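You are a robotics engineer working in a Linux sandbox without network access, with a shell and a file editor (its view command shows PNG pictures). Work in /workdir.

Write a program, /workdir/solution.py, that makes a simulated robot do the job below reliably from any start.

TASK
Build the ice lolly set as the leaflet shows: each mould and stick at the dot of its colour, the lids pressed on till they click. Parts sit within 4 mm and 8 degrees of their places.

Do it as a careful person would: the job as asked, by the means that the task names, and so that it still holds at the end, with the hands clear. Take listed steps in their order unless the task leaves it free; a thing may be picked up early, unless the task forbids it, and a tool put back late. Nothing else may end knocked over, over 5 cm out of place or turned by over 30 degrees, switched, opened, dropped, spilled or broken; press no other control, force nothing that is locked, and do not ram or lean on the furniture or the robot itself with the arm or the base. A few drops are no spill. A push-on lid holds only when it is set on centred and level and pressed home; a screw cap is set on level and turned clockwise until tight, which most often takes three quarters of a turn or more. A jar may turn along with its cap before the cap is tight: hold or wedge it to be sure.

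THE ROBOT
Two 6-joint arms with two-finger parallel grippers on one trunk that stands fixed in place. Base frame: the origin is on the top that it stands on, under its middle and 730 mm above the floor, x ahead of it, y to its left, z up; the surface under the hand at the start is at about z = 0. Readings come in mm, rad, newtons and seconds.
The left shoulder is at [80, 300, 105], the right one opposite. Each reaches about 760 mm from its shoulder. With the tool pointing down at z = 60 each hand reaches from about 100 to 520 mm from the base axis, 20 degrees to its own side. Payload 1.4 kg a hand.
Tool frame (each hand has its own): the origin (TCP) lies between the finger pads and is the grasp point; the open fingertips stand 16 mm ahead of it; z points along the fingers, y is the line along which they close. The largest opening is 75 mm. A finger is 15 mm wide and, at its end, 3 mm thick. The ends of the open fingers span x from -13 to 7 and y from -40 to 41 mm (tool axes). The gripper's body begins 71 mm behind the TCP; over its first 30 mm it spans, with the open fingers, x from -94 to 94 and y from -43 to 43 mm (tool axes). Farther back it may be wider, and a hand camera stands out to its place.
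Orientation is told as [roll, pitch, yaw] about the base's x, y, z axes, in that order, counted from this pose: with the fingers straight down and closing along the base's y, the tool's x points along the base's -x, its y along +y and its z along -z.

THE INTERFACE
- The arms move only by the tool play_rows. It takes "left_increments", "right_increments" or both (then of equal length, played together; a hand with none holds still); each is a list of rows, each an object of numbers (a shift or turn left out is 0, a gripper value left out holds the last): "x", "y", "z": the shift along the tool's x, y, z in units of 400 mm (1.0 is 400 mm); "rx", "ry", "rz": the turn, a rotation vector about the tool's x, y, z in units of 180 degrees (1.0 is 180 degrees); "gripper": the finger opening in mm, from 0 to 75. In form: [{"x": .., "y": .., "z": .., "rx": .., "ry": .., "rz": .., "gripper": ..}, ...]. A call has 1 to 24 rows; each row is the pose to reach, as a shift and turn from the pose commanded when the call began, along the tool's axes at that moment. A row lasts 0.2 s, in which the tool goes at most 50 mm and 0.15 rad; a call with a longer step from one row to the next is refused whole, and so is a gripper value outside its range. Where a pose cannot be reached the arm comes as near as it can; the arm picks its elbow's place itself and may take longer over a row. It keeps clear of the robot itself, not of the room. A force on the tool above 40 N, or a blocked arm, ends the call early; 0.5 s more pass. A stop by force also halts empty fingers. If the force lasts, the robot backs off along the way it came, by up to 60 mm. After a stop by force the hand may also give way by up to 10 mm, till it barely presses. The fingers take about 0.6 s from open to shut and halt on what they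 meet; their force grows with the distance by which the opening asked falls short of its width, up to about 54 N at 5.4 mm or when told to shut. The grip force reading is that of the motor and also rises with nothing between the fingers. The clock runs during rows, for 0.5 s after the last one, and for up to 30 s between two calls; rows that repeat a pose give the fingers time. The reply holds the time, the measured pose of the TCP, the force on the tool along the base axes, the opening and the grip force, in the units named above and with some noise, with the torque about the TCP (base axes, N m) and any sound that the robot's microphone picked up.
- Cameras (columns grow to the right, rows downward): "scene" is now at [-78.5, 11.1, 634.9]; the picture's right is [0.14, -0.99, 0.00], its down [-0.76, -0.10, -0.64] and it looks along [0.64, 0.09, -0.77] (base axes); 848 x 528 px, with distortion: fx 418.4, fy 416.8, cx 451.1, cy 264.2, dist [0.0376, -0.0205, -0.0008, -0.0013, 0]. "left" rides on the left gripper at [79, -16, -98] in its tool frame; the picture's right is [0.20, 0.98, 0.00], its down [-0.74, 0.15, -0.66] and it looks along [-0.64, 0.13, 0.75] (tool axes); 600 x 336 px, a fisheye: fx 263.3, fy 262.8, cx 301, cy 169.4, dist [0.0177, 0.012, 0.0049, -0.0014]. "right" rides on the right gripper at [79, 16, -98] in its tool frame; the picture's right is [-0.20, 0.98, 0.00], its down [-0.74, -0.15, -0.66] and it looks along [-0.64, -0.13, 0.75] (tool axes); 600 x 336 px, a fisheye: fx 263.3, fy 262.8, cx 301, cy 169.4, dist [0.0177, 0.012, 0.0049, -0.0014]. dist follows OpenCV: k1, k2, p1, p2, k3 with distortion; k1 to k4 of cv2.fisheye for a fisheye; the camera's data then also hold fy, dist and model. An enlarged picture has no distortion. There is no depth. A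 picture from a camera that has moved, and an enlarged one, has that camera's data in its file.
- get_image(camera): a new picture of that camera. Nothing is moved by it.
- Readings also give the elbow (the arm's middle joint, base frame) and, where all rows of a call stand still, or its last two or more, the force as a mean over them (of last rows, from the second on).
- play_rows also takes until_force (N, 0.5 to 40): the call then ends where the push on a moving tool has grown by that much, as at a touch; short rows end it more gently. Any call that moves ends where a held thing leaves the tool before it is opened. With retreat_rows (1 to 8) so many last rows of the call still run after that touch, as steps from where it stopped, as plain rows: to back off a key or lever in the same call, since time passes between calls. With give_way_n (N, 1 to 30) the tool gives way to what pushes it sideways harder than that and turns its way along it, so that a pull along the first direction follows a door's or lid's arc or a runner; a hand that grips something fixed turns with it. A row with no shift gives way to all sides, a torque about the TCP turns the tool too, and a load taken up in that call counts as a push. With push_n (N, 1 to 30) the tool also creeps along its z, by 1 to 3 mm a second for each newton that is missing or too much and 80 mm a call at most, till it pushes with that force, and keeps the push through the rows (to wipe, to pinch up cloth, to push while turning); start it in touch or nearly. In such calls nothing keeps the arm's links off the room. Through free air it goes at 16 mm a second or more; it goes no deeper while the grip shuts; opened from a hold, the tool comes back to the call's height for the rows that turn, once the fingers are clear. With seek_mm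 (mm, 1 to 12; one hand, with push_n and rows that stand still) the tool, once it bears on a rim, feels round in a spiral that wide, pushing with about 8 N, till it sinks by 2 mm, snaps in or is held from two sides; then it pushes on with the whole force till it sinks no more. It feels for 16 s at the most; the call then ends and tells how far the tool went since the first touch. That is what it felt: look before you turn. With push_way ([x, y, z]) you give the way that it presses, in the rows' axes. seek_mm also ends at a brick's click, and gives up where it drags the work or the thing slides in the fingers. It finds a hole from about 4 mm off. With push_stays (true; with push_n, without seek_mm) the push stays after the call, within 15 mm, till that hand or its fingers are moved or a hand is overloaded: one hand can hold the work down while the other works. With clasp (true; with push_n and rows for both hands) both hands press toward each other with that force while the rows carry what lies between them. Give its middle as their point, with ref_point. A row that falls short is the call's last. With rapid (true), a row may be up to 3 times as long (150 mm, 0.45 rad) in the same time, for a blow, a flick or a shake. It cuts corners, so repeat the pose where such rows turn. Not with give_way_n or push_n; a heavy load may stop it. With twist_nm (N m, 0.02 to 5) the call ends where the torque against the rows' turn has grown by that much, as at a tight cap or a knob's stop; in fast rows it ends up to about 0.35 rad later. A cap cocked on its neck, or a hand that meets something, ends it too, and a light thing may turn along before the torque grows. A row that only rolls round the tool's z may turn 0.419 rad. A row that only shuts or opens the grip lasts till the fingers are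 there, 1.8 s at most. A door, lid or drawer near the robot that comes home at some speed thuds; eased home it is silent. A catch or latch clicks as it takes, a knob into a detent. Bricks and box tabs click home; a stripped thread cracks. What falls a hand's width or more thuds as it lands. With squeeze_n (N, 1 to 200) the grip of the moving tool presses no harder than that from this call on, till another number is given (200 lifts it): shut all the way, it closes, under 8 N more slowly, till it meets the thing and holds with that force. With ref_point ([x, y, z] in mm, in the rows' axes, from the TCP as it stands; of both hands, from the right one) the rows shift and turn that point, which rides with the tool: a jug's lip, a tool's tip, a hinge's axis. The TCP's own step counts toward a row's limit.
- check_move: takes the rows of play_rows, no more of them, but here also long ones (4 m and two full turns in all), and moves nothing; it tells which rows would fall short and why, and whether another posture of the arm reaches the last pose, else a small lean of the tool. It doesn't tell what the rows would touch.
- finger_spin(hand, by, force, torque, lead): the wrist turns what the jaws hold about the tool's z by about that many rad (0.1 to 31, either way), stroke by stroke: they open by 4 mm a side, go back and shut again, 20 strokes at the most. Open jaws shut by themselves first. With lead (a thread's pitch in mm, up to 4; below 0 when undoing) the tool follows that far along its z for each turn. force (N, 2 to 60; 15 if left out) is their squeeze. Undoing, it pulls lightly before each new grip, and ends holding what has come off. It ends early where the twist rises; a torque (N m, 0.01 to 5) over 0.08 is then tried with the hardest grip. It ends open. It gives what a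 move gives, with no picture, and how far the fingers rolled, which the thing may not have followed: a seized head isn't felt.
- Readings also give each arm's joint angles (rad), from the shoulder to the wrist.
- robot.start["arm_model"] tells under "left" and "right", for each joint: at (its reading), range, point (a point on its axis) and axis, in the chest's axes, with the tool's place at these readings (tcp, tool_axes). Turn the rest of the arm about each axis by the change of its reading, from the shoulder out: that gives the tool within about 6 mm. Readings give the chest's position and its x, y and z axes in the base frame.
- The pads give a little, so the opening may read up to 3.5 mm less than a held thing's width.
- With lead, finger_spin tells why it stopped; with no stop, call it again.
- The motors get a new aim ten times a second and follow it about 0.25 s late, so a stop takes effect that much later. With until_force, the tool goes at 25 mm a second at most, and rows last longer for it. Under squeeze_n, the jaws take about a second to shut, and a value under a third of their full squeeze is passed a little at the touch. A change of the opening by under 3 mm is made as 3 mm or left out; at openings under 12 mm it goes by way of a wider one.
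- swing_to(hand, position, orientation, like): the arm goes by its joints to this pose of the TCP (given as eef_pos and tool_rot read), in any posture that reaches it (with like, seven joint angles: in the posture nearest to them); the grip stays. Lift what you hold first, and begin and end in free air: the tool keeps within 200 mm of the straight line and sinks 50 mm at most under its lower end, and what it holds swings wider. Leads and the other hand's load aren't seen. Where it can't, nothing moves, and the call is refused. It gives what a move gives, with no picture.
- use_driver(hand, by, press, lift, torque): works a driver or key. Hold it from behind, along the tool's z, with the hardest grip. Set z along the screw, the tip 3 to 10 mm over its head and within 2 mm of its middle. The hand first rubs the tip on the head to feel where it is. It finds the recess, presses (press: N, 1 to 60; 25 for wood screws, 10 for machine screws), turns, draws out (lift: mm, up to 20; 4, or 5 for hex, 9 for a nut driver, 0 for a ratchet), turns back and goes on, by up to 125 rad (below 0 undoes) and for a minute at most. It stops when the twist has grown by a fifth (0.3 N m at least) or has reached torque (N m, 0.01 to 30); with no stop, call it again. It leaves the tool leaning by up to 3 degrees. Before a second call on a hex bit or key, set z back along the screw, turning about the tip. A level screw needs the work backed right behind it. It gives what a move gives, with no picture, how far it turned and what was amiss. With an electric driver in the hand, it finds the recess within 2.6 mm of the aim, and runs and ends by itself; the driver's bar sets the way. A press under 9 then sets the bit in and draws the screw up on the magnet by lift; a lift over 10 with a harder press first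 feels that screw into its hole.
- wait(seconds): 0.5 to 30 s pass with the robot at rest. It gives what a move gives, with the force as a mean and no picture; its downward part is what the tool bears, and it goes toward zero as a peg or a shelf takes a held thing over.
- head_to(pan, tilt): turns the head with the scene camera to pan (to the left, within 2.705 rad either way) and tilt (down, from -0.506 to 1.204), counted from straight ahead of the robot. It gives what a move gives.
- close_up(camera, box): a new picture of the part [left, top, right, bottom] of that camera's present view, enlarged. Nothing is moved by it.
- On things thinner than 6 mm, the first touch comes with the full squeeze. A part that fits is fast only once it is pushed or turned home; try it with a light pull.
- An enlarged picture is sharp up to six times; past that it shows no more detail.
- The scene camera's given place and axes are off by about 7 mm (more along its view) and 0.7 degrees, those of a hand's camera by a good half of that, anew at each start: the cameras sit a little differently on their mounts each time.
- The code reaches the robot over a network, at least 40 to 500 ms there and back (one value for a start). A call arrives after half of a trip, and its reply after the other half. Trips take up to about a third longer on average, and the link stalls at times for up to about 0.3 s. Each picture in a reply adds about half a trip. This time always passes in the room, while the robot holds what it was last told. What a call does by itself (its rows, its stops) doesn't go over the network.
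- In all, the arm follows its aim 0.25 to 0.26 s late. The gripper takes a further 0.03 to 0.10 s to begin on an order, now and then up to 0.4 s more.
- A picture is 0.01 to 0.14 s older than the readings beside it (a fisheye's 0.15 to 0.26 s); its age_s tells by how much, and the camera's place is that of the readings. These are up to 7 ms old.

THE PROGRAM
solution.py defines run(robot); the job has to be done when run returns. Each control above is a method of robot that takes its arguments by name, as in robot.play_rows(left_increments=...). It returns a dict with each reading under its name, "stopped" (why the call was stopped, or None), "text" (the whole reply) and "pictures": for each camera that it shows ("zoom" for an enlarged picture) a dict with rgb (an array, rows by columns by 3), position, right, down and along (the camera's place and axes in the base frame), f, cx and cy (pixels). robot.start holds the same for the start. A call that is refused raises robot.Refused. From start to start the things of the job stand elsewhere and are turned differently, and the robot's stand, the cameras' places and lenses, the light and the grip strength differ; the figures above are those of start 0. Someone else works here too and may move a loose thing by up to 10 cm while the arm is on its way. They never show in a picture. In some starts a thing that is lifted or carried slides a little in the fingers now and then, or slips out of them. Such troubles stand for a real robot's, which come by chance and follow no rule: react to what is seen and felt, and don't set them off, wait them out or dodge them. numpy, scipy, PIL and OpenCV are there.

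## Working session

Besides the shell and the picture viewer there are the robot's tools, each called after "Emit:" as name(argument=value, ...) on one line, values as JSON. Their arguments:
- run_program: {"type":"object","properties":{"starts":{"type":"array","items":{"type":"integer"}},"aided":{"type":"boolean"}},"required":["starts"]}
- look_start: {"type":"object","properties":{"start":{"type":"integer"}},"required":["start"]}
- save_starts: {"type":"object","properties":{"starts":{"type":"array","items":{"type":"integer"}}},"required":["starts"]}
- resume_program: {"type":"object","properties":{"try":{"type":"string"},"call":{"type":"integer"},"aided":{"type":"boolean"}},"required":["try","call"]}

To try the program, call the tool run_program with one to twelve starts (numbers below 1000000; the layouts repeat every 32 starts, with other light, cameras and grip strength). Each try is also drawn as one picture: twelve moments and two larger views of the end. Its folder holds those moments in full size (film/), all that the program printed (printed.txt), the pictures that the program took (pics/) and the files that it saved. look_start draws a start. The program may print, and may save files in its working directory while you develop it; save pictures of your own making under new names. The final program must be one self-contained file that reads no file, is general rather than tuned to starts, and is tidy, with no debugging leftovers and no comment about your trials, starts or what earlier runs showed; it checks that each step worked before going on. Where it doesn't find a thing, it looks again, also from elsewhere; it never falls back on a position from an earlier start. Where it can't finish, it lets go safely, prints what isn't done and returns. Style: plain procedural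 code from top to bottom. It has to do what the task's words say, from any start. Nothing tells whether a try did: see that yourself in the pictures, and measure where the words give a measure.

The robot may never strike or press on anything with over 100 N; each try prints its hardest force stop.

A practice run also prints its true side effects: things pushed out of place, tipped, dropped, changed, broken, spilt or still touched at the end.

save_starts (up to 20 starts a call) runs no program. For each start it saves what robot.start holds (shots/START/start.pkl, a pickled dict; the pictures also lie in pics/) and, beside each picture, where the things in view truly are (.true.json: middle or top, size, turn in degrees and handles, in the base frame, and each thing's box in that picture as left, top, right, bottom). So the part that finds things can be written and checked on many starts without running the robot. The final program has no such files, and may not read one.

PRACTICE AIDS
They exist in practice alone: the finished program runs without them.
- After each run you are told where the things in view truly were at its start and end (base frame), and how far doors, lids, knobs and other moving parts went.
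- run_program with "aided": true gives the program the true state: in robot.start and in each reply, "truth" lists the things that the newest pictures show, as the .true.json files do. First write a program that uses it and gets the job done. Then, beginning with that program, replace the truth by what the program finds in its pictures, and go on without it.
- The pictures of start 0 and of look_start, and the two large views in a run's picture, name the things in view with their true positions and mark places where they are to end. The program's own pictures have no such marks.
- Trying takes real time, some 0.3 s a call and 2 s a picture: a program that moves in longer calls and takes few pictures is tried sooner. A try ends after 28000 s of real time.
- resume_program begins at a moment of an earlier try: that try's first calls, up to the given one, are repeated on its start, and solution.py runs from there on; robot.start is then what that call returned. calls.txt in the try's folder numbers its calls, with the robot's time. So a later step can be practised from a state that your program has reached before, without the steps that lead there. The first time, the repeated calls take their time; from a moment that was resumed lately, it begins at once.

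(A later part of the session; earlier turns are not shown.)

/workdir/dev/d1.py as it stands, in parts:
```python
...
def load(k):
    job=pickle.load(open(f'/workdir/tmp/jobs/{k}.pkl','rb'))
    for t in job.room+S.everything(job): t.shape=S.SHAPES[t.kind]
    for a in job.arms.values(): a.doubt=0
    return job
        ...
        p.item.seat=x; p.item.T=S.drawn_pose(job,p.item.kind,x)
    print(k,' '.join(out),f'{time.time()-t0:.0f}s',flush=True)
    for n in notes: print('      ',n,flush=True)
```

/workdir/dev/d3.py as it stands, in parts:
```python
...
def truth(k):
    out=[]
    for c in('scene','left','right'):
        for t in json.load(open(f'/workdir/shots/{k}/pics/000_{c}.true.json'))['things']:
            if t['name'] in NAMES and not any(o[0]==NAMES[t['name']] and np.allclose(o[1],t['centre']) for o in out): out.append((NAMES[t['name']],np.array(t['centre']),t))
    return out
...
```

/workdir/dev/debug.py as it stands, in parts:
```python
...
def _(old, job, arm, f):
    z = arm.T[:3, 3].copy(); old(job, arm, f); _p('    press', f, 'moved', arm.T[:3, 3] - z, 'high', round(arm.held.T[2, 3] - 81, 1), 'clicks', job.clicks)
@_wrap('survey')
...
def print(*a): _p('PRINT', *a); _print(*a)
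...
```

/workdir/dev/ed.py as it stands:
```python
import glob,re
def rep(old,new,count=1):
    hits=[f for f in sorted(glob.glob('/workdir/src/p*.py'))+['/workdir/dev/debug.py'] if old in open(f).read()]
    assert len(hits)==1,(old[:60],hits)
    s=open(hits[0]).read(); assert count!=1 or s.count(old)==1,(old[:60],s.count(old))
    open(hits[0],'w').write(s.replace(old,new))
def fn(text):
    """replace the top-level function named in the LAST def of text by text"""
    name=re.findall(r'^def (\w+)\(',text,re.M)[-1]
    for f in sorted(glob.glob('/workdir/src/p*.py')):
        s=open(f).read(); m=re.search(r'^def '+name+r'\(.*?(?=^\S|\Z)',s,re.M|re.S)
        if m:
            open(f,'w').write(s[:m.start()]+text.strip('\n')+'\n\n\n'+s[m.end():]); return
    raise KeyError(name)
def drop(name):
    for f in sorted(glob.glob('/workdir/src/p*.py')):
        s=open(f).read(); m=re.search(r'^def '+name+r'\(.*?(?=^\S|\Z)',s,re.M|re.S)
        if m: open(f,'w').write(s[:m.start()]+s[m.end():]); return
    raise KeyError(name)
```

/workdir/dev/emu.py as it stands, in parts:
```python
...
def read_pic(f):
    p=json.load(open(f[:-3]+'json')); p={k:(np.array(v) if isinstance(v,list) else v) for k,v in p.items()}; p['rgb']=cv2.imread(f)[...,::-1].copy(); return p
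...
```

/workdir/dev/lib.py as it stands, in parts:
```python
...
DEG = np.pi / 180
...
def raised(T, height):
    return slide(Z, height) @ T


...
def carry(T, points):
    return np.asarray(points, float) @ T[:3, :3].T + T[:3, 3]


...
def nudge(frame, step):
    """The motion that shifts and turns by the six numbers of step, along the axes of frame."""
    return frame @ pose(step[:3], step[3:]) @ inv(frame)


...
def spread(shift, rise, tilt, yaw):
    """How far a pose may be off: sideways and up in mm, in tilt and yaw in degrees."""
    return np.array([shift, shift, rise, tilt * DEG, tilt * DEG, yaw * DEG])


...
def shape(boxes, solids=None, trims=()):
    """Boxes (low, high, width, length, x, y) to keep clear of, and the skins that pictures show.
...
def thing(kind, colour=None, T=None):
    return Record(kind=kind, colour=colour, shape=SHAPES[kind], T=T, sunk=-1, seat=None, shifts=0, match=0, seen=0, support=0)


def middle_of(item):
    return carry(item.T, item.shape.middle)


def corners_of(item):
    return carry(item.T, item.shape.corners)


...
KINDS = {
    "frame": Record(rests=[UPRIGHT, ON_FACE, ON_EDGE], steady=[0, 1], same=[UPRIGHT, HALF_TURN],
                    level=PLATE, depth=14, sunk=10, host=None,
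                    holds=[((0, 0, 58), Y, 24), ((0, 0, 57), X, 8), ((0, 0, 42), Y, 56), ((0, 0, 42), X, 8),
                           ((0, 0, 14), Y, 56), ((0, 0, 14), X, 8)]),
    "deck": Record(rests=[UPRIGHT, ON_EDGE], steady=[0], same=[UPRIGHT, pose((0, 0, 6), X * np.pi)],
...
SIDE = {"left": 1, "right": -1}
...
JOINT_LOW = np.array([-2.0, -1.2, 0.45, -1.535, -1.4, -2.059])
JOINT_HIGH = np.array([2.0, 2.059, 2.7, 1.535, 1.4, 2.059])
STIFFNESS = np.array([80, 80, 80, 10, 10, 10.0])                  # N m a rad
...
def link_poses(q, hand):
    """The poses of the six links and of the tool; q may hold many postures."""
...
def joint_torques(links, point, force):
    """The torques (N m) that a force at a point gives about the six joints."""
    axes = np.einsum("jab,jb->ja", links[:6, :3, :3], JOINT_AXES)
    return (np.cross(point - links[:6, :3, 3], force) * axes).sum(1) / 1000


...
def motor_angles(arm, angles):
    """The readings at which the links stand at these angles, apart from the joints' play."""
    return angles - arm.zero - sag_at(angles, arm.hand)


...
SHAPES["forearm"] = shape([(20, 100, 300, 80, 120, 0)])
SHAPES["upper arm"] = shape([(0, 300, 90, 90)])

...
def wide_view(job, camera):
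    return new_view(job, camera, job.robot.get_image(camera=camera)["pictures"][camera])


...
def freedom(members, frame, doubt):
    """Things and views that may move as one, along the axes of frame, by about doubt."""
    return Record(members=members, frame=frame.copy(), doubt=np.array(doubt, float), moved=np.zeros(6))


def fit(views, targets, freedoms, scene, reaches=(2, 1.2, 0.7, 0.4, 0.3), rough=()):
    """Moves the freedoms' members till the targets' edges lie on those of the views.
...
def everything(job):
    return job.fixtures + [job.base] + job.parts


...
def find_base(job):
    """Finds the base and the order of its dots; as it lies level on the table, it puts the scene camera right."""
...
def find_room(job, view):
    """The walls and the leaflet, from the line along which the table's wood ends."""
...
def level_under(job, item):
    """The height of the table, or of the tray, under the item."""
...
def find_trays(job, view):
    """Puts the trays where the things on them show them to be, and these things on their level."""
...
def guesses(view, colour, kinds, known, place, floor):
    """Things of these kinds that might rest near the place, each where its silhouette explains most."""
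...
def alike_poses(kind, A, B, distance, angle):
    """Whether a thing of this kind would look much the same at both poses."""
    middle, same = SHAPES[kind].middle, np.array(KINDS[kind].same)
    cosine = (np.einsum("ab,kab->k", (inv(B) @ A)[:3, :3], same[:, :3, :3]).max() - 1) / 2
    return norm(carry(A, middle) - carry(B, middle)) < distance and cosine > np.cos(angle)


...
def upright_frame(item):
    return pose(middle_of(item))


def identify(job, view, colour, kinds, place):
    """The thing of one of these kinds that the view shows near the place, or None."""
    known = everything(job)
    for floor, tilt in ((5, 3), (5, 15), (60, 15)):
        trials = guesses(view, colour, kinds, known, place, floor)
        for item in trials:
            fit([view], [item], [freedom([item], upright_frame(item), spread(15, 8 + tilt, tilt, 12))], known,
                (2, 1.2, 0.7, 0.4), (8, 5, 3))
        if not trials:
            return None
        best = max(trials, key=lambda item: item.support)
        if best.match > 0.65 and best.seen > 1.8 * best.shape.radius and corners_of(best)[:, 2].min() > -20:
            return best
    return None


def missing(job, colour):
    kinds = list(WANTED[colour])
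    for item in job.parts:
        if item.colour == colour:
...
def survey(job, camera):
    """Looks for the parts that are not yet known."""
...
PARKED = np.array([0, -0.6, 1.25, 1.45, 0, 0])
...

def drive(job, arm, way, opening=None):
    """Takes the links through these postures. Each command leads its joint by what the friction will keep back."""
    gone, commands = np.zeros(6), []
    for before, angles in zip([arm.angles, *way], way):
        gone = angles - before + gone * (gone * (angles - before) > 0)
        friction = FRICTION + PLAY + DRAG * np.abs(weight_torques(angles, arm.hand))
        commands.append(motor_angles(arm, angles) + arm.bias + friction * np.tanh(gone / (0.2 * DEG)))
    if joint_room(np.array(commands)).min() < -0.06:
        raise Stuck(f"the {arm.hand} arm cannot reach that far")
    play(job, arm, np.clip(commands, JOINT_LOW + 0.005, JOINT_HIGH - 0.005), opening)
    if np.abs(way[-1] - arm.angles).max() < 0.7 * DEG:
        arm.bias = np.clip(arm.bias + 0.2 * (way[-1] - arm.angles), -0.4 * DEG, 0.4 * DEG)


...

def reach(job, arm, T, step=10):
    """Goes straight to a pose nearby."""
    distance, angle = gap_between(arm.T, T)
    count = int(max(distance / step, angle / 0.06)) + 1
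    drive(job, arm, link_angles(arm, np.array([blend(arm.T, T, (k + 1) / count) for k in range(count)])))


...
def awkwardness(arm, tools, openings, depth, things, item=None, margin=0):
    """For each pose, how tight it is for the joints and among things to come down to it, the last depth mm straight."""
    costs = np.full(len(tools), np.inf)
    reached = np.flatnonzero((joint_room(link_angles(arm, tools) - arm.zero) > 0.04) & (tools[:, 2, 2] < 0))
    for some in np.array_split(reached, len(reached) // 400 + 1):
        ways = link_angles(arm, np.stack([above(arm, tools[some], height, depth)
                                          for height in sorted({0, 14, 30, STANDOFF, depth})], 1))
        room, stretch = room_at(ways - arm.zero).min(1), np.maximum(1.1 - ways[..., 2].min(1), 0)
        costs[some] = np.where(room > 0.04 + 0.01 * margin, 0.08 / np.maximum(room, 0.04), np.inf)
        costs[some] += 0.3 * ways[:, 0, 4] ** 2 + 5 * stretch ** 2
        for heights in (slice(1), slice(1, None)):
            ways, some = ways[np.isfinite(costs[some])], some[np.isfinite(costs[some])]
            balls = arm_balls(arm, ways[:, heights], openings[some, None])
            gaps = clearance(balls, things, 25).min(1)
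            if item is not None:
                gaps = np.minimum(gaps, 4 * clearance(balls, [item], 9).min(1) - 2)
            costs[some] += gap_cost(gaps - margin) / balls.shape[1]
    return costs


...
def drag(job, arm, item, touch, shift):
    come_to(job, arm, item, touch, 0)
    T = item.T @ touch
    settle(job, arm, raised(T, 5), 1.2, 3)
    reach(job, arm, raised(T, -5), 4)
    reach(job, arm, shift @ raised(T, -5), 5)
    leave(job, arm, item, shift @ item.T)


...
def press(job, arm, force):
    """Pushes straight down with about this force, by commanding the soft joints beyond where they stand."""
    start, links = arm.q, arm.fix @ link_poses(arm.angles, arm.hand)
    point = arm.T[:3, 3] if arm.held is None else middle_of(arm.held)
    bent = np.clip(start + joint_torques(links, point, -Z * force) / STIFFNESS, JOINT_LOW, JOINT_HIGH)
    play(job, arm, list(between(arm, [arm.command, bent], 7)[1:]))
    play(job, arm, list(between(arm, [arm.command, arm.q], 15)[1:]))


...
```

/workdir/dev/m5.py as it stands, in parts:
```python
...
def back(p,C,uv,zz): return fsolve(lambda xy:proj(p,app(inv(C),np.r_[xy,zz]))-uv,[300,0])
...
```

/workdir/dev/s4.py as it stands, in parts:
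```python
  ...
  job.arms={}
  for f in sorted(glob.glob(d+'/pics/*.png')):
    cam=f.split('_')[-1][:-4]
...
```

View /workdir/tmp/a.png

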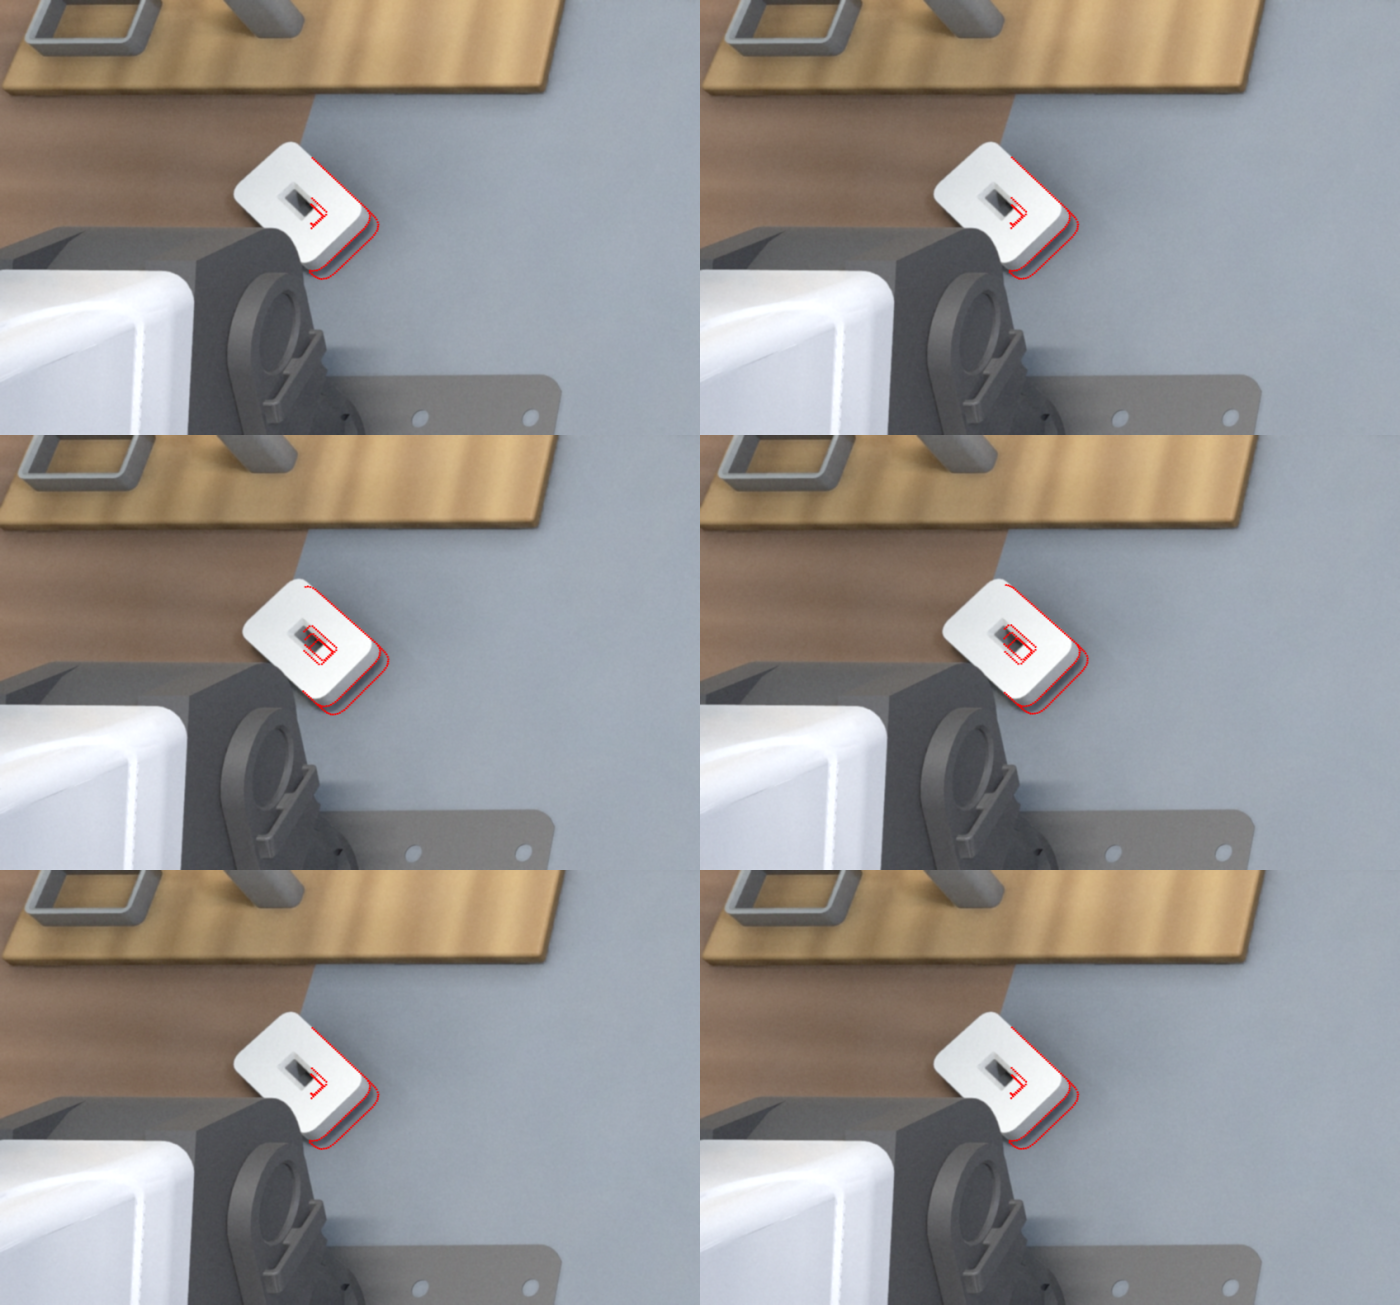

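```bash
cd /workdir/dev; cat d3.py; cat > e4.py <<'EOF'
from ed import *
rep('shape([(0, 300, 90, 90)])','shape([(0, 300, 66, 86)])')
fn('''
def lean_of(item):
    """The turn that would bring the item to the nearest of the ways in which it can rest."""
    ups = np.array([(rest @ same)[2, :3] for rest in KINDS[item.kind].rests for same in KINDS[item.kind].same])
    return np.cross(item.T[:3, :3] @ ups[(ups @ item.T[2, :3]).argmax()], Z)


def levelled(item):
    return nudge(upright_frame(item), np.r_[0, 0, 0, lean_of(item)]) @ item.T


def put_at_rest(job, item):
    """A loose part that very nearly rests in one of its usual ways is taken to do so exactly."""
    if norm(lean_of(item)) < 7 * DEG and abs(corners_of(item)[:, 2].min() - level_under(job, item)) < 5:
        item.T = levelled(item)
        item.T = raised(item.T, level_under(job, item) - corners_of(item)[:, 2].min())
''')
fn('''
def identify(job, view, colour, kinds, place):
    """The thing of one of these kinds that the view shows near the place, or None. Most likely it rests level."""
    known, found = everything(job), []
    for floor, tilt in ((5, 3), (5, 20), (60, 20)):
        trials = guesses(view, colour, kinds, known, place, floor)
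        for item in trials:
            fit([view], [item], [freedom([item], upright_frame(item), spread(15, 8 + tilt, tilt, 12))], known,
                (2, 1.2, 0.7, 0.4), (8, 5, 3))
        for best in sorted(trials, key=lambda item: -item.support)[:2]:
            level = thing(best.kind, colour, levelled(best))
            level.sunk = best.sunk
            fit([view], [level], [freedom([level], upright_frame(level), spread(6, 6, 1, 5))], known, (3, 2, 1.2, 0.7, 0.4))
            found += [item for item in (best, level)
                      if item.match > 0.65 and item.seen > 1.8 * item.shape.radius and corners_of(item)[:, 2].min() > -20]
        if not trials or any(item.match > (0.85 if tilt < 10 else 0.65) for item in found):
            break
    return max(found, key=lambda item: item.support * (1.25 if norm(lean_of(item)) < 5 * DEG else 1), default=None)
''')
rep('''def drive(job, arm, way, opening=None):
    """Takes the links through these postures. Each command leads its joint by what the friction will keep back."""''','''def yielding(arm, angles, force):
    """How far the soft joints have to be commanded past this posture to push down with this force."""
    links = arm.fix @ link_poses(angles, arm.hand)
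    point = links[6, :3, 3] if arm.held is None else carry(links[6] @ arm.grasp, arm.held.shape.middle)
    return joint_torques(links, point, -Z * force) / STIFFNESS


def drive(job, arm, way, opening=None, force=0):
    """Takes the links through these postures. Each command leads its joint by what the friction will keep back."""''')
rep('''        commands.append(motor_angles(arm, angles) + arm.bias + friction * np.tanh(gone / (0.2 * DEG)))''','''        lead = friction * np.tanh(gone / (0.2 * DEG)) + yielding(arm, angles, force)
        commands.append(motor_angles(arm, angles) + arm.bias + lead)''')
rep('''def reach(job, arm, T, step=10):
    """Goes straight to a pose nearby."""''','''def reach(job, arm, T, step=10, force=0):
    """Goes straight to a pose nearby, bearing down with this force."""''')
rep('''for k in range(count)])))''','''for k in range(count)])), force=force)''')
rep('''    """Pushes straight down with about this force, by commanding the soft joints beyond where they stand."""
    start, links = arm.q, arm.fix @ link_poses(arm.angles, arm.hand)
    point = arm.T[:3, 3] if arm.held is None else middle_of(arm.held)
    bent = np.clip(start + joint_torques(links, point, -Z * force) / STIFFNESS, JOINT_LOW, JOINT_HIGH)
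''','''    """Pushes straight down with about this force, and eases off again."""
    bent = np.clip(arm.q + yielding(arm, arm.angles, force), JOINT_LOW, JOINT_HIGH)
''')
rep('''    reach(job, arm, raised(T, -5), 4)
    reach(job, arm, shift @ raised(T, -5), 5)
''','''    reach(job, arm, raised(T, -2), 3)
    press(job, arm, 3)
    reach(job, arm, arm.T, force=3)
    reach(job, arm, shift @ T, 4, force=3)
''')
rep('''    costs = np.full(len(tools), np.inf)
    reached''','''    costs = np.full(len(tools), np.inf)
    things = things + [thing("upper arm", T=link_poses(PARKED, hand)[1]) for hand in SIDE if hand != arm.hand]
    reached''')
rep("'high', round(arm.held.T[2, 3] - 81, 1)","'high', arm.held and round(arm.held.T[2, 3] - 81, 1)")
EOF
python3 e4.py; ls -d ../runs/03[1-5]_* | tr '\n' ' '
```

```text
from d1 import *
NAMES={'lolly stand base':'base','end frame':'frame','mould deck':'deck','lolly mould':'mould','lolly stick':'stick','lolly filler':'filler','drip lid':'lid'}
def truth(k):
    out=[]
    for c in('scene','left','right'):
        for t in json.load(open(f'/workdir/shots/{k}/pics/000_{c}.true.json'))['things']:
            if t['name'] in NAMES and not any(o[0]==NAMES[t['name']] and np.allclose(o[1],t['centre']) for o in out): out.append((NAMES[t['name']],np.array(t['centre']),t))
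    return out
if __name__=='__main__':
  for k in range(32):
    job=load(k); tr=truth(k); b=[t for t in tr if t[0]=='base'][0]
    eb=S.middle_of(job.base)-b[1]; yaw=(np.degrees(S.heading(job.base.T[:3,0]))-b[2]['yaw']+90)%180-90
    E={}
    for kind,c,t in tr:
        if kind=='base': continue
        m=min((S.middle_of(p)-c for p in job.parts if p.kind==kind),key=np.linalg.norm); E.setdefault(kind,[]).append(m-eb)
    walls=[(round(np.degrees(S.heading(w.T[:3,0])),1),round((w.T[:3,3]-(350,0,0))@w.T[:3,0])) for w in job.room if w.kind=='wall']
    print(k,'base',eb[:2],f'{yaw:.1f}','rel: stick',np.mean(E['stick'],0)[:2],'mould',np.mean(E['mould'],0)[:2],f"max {np.linalg.norm(E['mould'],axis=1).max():.0f}",'frame',np.mean(E['frame'],0)[:2],walls)
../runs/031_start34 ../runs/031_start35 ../runs/031_start36 ../runs/031_start37 ../runs/031_start38 ../runs/031_start39 ../runs/031_start40 ../runs/031_start41 ../runs/031_start42 ../runs/031_start43 ../runs/031_start44 ../runs/031_start45 ../runs/032_start46 ../runs/032_start47 ../runs/032_start48 ../runs/032_start49 ../runs/032_start50 ../runs/032_start51 ../runs/032_start52 ../runs/032_start53 ../runs/032_start54 ../runs/033_start55 ../runs/033_start56 ../runs/033_start57 ../runs/033_start58 ../runs/033_start59 ../runs/033_start60 ../runs/033_start61 ../runs/033_start62 ../runs/033_start63 ../runs/034_start32 ../runs/034_start33 ../runs/034_start44 ../runs/034_start46 ../runs/034_start50 ../runs/034_start51 ../runs/034_start55 ../runs/034_start56 ../runs/034_start57 ../runs/035_start1 
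```

```bash
cd /workdir/dev; cat > d7.py <<'EOF'
from d3 import *
def runof(k): return sorted(glob.glob(f'/workdir/runs/03[1-4]_start{k+32}'))[-1]
def replay(k):
    old=load(k); pics=sorted(glob.glob(runof(k)+'/pics/*.png')); P=[read_pic(f) for f in pics if 'scene' in f or 'zoom' in f]
    e=Emu.__new__(Emu); e.n=0; e.wide=[p for p in P if 'dist' in p][-1]
    e.tiles=[p for p in P if 'dist' not in p and np.allclose(p['along'],e.wide['along'],atol=0.01)]
    job=S.Record(robot=e,arms=old.arms,white={},lenses={},scene_mount=np.eye(4),parts=[],fixtures=[],room=old.room[:2],random=old.random,failures=0,clicks=0)
    S.find_base(job); view=S.wide_view(job,'scene'); S.find_room(job,view); S.survey(job,'scene'); S.find_trays(job,view)
    return job,old,view
if __name__=='__main__':
  for k in eval(sys.argv[1]):
    t0=time.time(); job,old,view=replay(k); tr=truth(k); b=[t for t in tr if t[0]=='base'][0]; eb=S.middle_of(job.base)-b[1]; s=''
    for t in job.parts:
        o=min((p for p in old.parts if (p.kind,p.colour)==(t.kind,t.colour)),key=lambda p:np.linalg.norm(S.middle_of(p)-S.middle_of(t)))
        c=[c for kind,c,_ in tr if kind==t.kind]; err=min((S.middle_of(t)-x-eb for x in c),key=np.linalg.norm) if c and t.kind!='lid' else np.zeros(3)
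        if not S.alike_poses(t.kind,t.T,o.T,3,4*S.DEG) or np.linalg.norm(S.lean_of(t))>0.02 or 11<np.linalg.norm(err)<35: s+=f'\n     {say(t)} err {err} WAS {say(o)[len(o.colour+o.kind)+2:]}'
    print(k,len(job.parts),f'{time.time()-t0:.0f}s',s,flush=True)
EOF
export OMP_NUM_THREADS=1 OPENBLAS_NUM_THREADS=1; python3 -c "import emu"; (NOBUILD=1 python3 d7.py "range(0,16)" > ../tmp/o1.txt 2>&1 &  NOBUILD=1 python3 d7.py "range(16,32)" > ../tmp/o2.txt 2>&1; wait); cat ../tmp/o1.txt ../tmp/o2.txt | cut -c1-200
```

```text
0 19 14s 
1 19 13s 
2 19 15s 
     yellow mould [449.  439.2  37.5] yaw -253 tilt 0 m 0.95 seen 173 err [ 0.2  0.3 -0.5] WAS [446.8 436.3  37.5] yaw -253 tilt 0 m 0.94 seen 173
     red mould [374.5 468.6  37.5] yaw 21 tilt 0 m 1.00 seen 187 err [ 0.7  0.7 -0.5] WAS [372.7 465.7  37.5] yaw 21 tilt 0 m 1.00 seen 187
     orange mould [543.5 440.7  37.5] yaw -18 tilt 0 m 1.00 seen 181 err [ 0.7  0.8 -0.5] WAS [541.  437.8  37.5] yaw -18 tilt 0 m 1.00 seen 181
     green mould [398.5 370.6  46.5] yaw 1 tilt 0 m 1.00 seen 167 err [ 0.7  0.7 -0.5] WAS [396.7 368.2  46.5] yaw 1 tilt 0 m 1.00 seen 167
     white lid [592.4 296.7   7.5] yaw -20 tilt 0 m 0.99 seen 221 err [0. 0. 0.] WAS [590.2 294.4   7.5] yaw -20 tilt 0 m 0.99 seen 212
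3 19 13s 
     purple mould [284.6 435.   37.5] yaw -216 tilt 0 m 0.90 seen 192 err [-3.6 -0.6 -0.5] WAS [283.  430.7  37.5] yaw -216 tilt 0 m 0.90 seen 192
     purple stick [279.6 297.8  58. ] yaw 0 tilt 0 m 0.94 seen 146 err [-2.5 -0.8  0. ] WAS [278.5 294.5  58. ] yaw 1 tilt 0 m 0.94 seen 146
     yellow mould [441.  373.5  46.5] yaw 1 tilt 0 m 0.91 seen 167 err [-2.1  0.9 -0.5] WAS [439.1 370.   46.5] yaw 1 tilt 0 m 0.91 seen 167
     yellow stick [387.6 298.6  58. ] yaw 0 tilt 0 m 0.98 seen 136 err [-2.5  0.1  0. ] WAS [386.  295.5  58. ] yaw 1 tilt 0 m 0.93 seen 139
     red mould [350.3 471.7  37.5] yaw -198 tilt 0 m 0.98 seen 181 err [-3.8  0.1 -0.5] WAS [348.4 467.2  37.5] yaw -198 tilt 0 m 1.00 seen 181
     red stick [495.8 299.6  58. ] yaw 0 tilt 0 m 0.92 seen 155 err [-2.3  1.   0. ] WAS [493.8 296.5  58. ] yaw 1 tilt 0 m 0.92 seen 155
     orange mould [589.6 372.6  37.5] yaw -226 tilt 0 m 0.98 seen 162 err [-2.5  2.  -0.5] WAS [586.8 369.   37.5] yaw -226 tilt 0 m 0.98 seen 162
     orange stick [333.6 298.2  58. ] yaw 0 tilt 0 m 0.98 seen 149 err [-2.5 -0.3  0. ] WAS [332.3 295.1  58. ] yaw 1 tilt 0 m 0.96 seen 149
     green mould [386.8 373.   46.5] yaw 1 tilt 0 m 0.98 seen 170 err [-2.3  0.5 -0.5] WAS [385.  369.4  46.5] yaw 1 tilt 0 m 0.97 seen 170
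     green stick [440.1 299.1  58. ] yaw 0 tilt 0 m 0.95 seen 139 err [-2.   0.5  0. ] WAS [438.3 296.   58. ] yaw 1 tilt 0 m 0.95 seen 139
     white lid [224.  270.8   7.5] yaw -3 tilt 0 m 0.99 seen 252 err [0. 0. 0.] WAS [223.3 267.6   7.5] yaw -183 tilt 0 m 0.99 seen 252
     white lid [333.4 220.2  16.5] yaw 0 tilt 0 m 0.94 seen 228 err [0. 0. 0.] WAS [332.3 217.3  16.5] yaw 0 tilt 0 m 0.94 seen 228
     white lid [387.5 220.6  16.5] yaw 1 tilt 0 m 0.95 seen 227 err [0. 0. 0.] WAS [386.3 217.8  16.5] yaw 1 tilt 0 m 0.95 seen 227
     white lid [441.6 221.1  16.5] yaw 0 tilt 0 m 0.94 seen 225 err [0. 0. 0.] WAS [440.2 218.3  16.5] yaw 1 tilt 0 m 0.94 seen 225
     white lid [495.5 221.5  16.5] yaw 1 tilt 0 m 0.96 seen 225 err [0. 0. 0.] WAS [494.  218.8  16.5] yaw 1 tilt 0 m 0.96 seen 225
4 19 14s 
5 19 13s 
     green mould [393.5 438.9  37.5] yaw -234 tilt 0 m 0.88 seen 176 err [ 0.5 -0.4 -0.5] WAS [391.  438.9  37.5] yaw -228 tilt 0 m 0.69 seen 176
6 19 14s 
     purple mould [149.3 445.1  19.5] yaw -90 tilt 86 m 0.95 seen 206 err [-2.  -0.1  0.5] WAS [149.7 441.9  19.5] yaw -90 tilt 86 m 0.93 seen 148
     yellow mould [365.8 478.4  37.5] yaw -247 tilt 0 m 0.85 seen 181 err [-0.5  0.2 -0.5] WAS [365.4 475.3  37.5] yaw -247 tilt 0 m 0.87 seen 181
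     red mould [298.7 487.7  10.6] yaw -9 tilt 87 m 0.95 seen 302 err [-0.6 -0.5 -0.4] WAS [298.7 484.5  10.6] yaw -9 tilt 87 m 0.95 seen 302
7 19 15s 
     white lid [223.8 224.2  10.4] yaw -12 tilt 32 m 1.00 seen 218 err [0. 0. 0.] WAS [223.8 223.8  10.4] yaw -12 tilt 32 m 0.99 seen 218
8 19 13s 
9 19 12s 
     blue deck [ 354.1 -185.9   24. ] yaw 7 tilt 0 m 0.79 seen 1384 err [-2.6  0.7  0. ] WAS [ 350.5 -184.1   24. ] yaw 7 tilt 0 m 0.79 seen 1374
     blue frame [ 461.1 -270.3   43. ] yaw 7 tilt 0 m 0.98 seen 141 err [-1.7 -0.7  0. ] WAS [ 456.6 -267.9   43. ] yaw -173 tilt 0 m 0.98 seen 141
     blue frame [ 396.3 -278.    43. ] yaw 7 tilt 0 m 1.00 seen 135 err [-2.5  0.6  0. ] WAS [ 392.2 -275.7   43. ] yaw -173 tilt 0 m 1.00 seen 135
     yellow mould [418.5 478.9  37.5] yaw -244 tilt 0 m 0.93 seen 178 err [ 3.7  0.5 -0.5] WAS [415.5 479.6  37.5] yaw -244 tilt 0 m 0.92 seen 178
     yellow stick [399.2 341.9  58. ] yaw -0 tilt 0 m 1.00 seen 146 err [2.5 0.5 0. ] WAS [396.  342.4  58. ] yaw -0 tilt 0 m 1.00 seen 146
     red stick [507.4 341.2  58. ] yaw -0 tilt 0 m 0.96 seen 152 err [ 2.7 -0.3  0. ] WAS [503.9 341.6  58. ] yaw -0 tilt 0 m 0.96 seen 152
     orange mould [601.9 413.9  10.6] yaw -11 tilt 87 m 0.93 seen 220 err [ 3.2 -0.5 -0.4] WAS [598.  414.5  10.6] yaw -11 tilt 87 m 0.92 seen 220
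     green mould [399.6 416.3  46.5] yaw -0 tilt 0 m 1.00 seen 154 err [ 3.8  0.9 -0.5] WAS [396.6 417.   46.5] yaw -0 tilt 0 m 1.00 seen 154
     green stick [451.4 341.4  58. ] yaw -0 tilt 0 m 0.98 seen 143 err [2.7 0.  0. ] WAS [448.1 342.   58. ] yaw -0 tilt 0 m 0.98 seen 143
     pink filler [499.1 -58.6  32. ] yaw -2 tilt 0 m 0.99 seen 191 err [-0.6 -1.   0. ] WAS [494.7 -57.1  32. ] yaw -2 tilt 0 m 0.97 seen 191
     white lid [289.4 264.4  16.5] yaw -1 tilt 0 m 0.97 seen 243 err [0. 0. 0.] WAS [286.5 265.3  16.5] yaw -0 tilt 0 m 0.97 seen 243
     white lid [343.5 264.1  16.5] yaw -0 tilt 0 m 0.96 seen 236 err [0. 0. 0.] WAS [340.5 265.   16.5] yaw -181 tilt 0 m 0.96 seen 236
     white lid [397.6 263.8  16.5] yaw -1 tilt 0 m 0.95 seen 232 err [0. 0. 0.] WAS [394.3 264.6  16.5] yaw -0 tilt 0 m 0.94 seen 232
     white lid [451.8 263.5  16.5] yaw -0 tilt 0 m 0.96 seen 228 err [0. 0. 0.] WAS [448.2 264.1  16.5] yaw -181 tilt 0 m 0.95 seen 228
     white lid [659.1 313.6   7.5] yaw 66 tilt 0 m 0.98 seen 216 err [0. 0. 0.] WAS [654.4 314.    7.5] yaw 66 tilt 0 m 0.99 seen 218
10 19 13s 
     purple mould [208.7 407.4  37.5] yaw 26 tilt 0 m 0.98 seen 176 err [ 4.   2.4 -0.5] WAS [207.6 404.6  37.5] yaw 26 tilt 0 m 0.98 seen 176
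     yellow mould [466.9 450.4  37.5] yaw -225 tilt 0 m 0.94 seen 178 err [ 4.1 -0.6 -0.5] WAS [464.4 447.1  37.5] yaw -225 tilt 0 m 0.95 seen 178
     red mould [342.7 363.1  46.5] yaw 0 tilt 0 m 1.00 seen 167 err [ 3.9  1.1 -0.5] WAS [341.  360.5  46.5] yaw 0 tilt 0 m 1.00 seen 167
     red stick [504.2 286.8  58. ] yaw -1 tilt 0 m 0.96 seen 155 err [ 2.4 -1.2  0. ] WAS [502.  284.5  58. ] yaw -1 tilt 0 m 0.98 seen 146
     orange mould [535.4 445.2  10.6] yaw 70 tilt 87 m 0.92 seen 250 err [ 3.7 -1.8 -0.4] WAS [532.9 442.1  10.6] yaw 70 tilt 87 m 0.92 seen 250
     green mould [384.9 454.4  37.5] yaw -223 tilt 0 m 0.89 seen 192 err [ 4.1  0.4 -0.5] WAS [382.8 451.2  37.5] yaw -223 tilt 0 m 0.88 seen 192
     green stick [448.5 287.3  58. ] yaw -1 tilt 0 m 0.98 seen 143 err [ 2.7 -0.6  0. ] WAS [446.5 285.1  58. ] yaw -1 tilt 0 m 0.91 seen 143
11 19 13s 
     white lid [514.1 165.1   8.7] yaw -263 tilt 10 m 0.98 seen 173 err [0. 0. 0.] WAS [512.  164.3   8.7] yaw -263 tilt 10 m 0.98 seen 173
12 19 10s 
13 19 9s 
14 19 14s 
     blue deck [ 365.1 -238.7   24. ] yaw -187 tilt 0 m 0.82 seen 1413 err [-1.8 -0.2  0. ] WAS [ 365.1 -238.8   24. ] yaw -7 tilt 0 m 0.89 seen 1415
     blue frame [ 392.1 -343.7   34. ] yaw -7 tilt 0 m 0.98 seen 155 err [ 8.2 -6.2 -9. ] WAS [ 385.4 -338.9   43. ] yaw -7 tilt 0 m 0.98 seen 155
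     blue frame [ 457.3 -352.2   34. ] yaw -7 tilt 0 m 0.98 seen 166 err [ 9.4 -5.7 -9. ] WAS [ 450.  -347.4   43. ] yaw -7 tilt 0 m 0.98 seen 166
15 19 12s 
16 19 13s 
17 19 13s 
18 19 14s 
     pink filler [ 508.6 -356.4   32. ] yaw 2 tilt 0 m 0.87 seen 217 err [ 6.7 -5.6 -9. ] WAS [ 508.6 -356.6   32. ] yaw -2 tilt 0 m 0.87 seen 214
19 19 14s 
     orange mould [527.7 413.5  37.5] yaw 59 tilt 0 m 0.98 seen 178 err [ 4.2  8.8 -9.5] WAS [527.6 413.2  37.5] yaw 59 tilt 0 m 0.98 seen 178
20 19 14s 
21 19 14s 
22 19 14s 
     blue deck [ 339.  -174.2   24. ] yaw 1 tilt 0 m 0.75 seen 1409 err [ 0.8  0.3 -0. ] WAS [ 338.6 -175.7   24. ] yaw -179 tilt 0 m 0.83 seen 1394
     blue frame [ 370.8 -270.3   43. ] yaw 1 tilt 0 m 1.00 seen 138 err [ 2.7  0.2 -0. ] WAS [ 378.7 -276.1   34. ] yaw 1 tilt 0 m 1.00 seen 138
     blue frame [ 435.8 -269.7   43. ] yaw 1 tilt 0 m 0.98 seen 141 err [ 2.6  0.8 -0. ] WAS [ 444.6 -275.5   34. ] yaw 1 tilt 0 m 0.98 seen 144
     purple mould [241.5 509.7  37.5] yaw 49 tilt 0 m 0.91 seen 217 err [-3.7  0.3 -0.5] WAS [241.7 506.6  37.5] yaw 48 tilt 0 m 0.88 seen 192
23 19 13s 
     orange mould [523.4 332.   40. ] yaw 77 tilt 38 m 0.89 seen 181 err [-37.3 -21.8  29. ] WAS [562.8 352.7  10.6] yaw 25 tilt 87 m 0.70 seen 189
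     white lid [490.9 160.6  10.6] yaw 77 tilt 40 m 0.95 seen 173 err [0. 0. 0.] WAS [490.7 160.2  10.6] yaw 77 tilt 40 m 0.96 seen 173
24 19 12s 
     blue deck [ 365.5 -243.1   24. ] yaw -3 tilt 0 m 0.79 seen 1381 err [-2.3  0.3  0. ] WAS [ 362.4 -242.4   24. ] yaw -3 tilt 0 m 0.89 seen 1376
25 19 12s 
26 19 13s 
27 19 13s 
     purple mould [273.6 499.4  19.5] yaw -200 tilt 86 m 0.73 seen 277 err [  7.5  16.4 -18.5] WAS [273.3 498.4  19.5] yaw -200 tilt 86 m 0.74 seen 277
28 19 11s 
     yellow mould [477.4 405.9  37.5] yaw 38 tilt 0 m 1.00 seen 187 err [ 7.3  6.4 -9.5] WAS [477.2 405.4  37.5] yaw 38 tilt 0 m 1.00 seen 187
     white lid [501.9 176.7  10.3] yaw -270 tilt 31 m 0.99 seen 169 err [0. 0. 0.] WAS [501.8 176.4  10.3] yaw -270 tilt 31 m 0.99 seen 169
29 19 14s 
30 19 11s 
     orange mould [602.3 364.9  10.6] yaw 7 tilt 87 m 0.90 seen 200 err [-6.1  3.5 -0.4] WAS [599.1 364.5  10.6] yaw 7 tilt 87 m 0.89 seen 200
     white lid [621.  277.9   7.5] yaw 40 tilt 0 m 0.94 seen 255 err [0. 0. 0.] WAS [617.6 277.6   7.5] yaw 40 tilt 0 m 0.96 seen 255
31 19 12s 
     blue frame [ 441.3 -268.7   34. ] yaw -0 tilt 0 m 0.98 seen 141 err [ 7.1 -4.3 -9. ] WAS [ 441.5 -269.8   34. ] yaw -180 tilt 0 m 0.98 seen 141
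     blue frame [ 375.4 -268.5   34. ] yaw -180 tilt 0 m 0.98 seen 138 err [ 6.2 -4.1 -9. ] WAS [ 375.3 -269.5   34. ] yaw 0 tilt 0 m 0.98 seen 138
     white lid [193.4 277.1   8.8] yaw 6 tilt 11 m 0.98 seen 268 err [0. 0. 0.] WAS [193.3 275.6   8.8] yaw 6 tilt 11 m 0.98 seen 268
```

```bash
cd /workdir; wc -l src/*.py; ls dev runs | head -100
```

```text
   96 src/p1_geometry.py
  194 src/p2_shapes.py
  167 src/p3_arm.py
  259 src/p4_vision.py
  355 src/p5_survey.py
  253 src/p6_motion.py
  214 src/p7_plan.py
  509 src/p8_work.py
 2047 total
dev:
b.sh
base.py
cams8.pkl
cfg.json
ch1.py
ch2.py
ch3.py
ch4.py
ch5.py
ch6.py
ch7.py
d1.py
d2.py
d3.py
d4.py
d5.py
d6.py
d7.py
debug.py
e1.py
e2.py
e3.py
e4.py
e5.py
e6.py
e7.py
e8.py
e9.py
ed.py
emu.py
f1.py
f2.py
fit0.py
g1.py
g2.py
h1.py
h2.py
kin0.py
kin_010_start12.pkl
kin_010_start2.pkl
lib.py
m1.py
m2.py
m3.py
m4.py
m5.py
meas.py
mk.sh
mont.py
s1.py
s2.py
s3.py
s4.py
s5.py
shapefit.py
t1.py
t10.py
t11.py
t12.py
t13.py
t14.py
t15.py
t16.py
t17.py
t2.py
t20.py
t3.py
t4.py
t5.py
t6.py
t7.py
t8.py
t9.py
v.py
w1.py
x1.py
x2.py
x3.py

runs:
002_start1
004_start3
005_start3
006_start3
007_start3
008_start3
009_start8
010_start12
010_start2
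011_start10
012_start10
013_start0
014_start0
015_start0
016_start0
017_start0
018_start0
019_start0
020_start0
```

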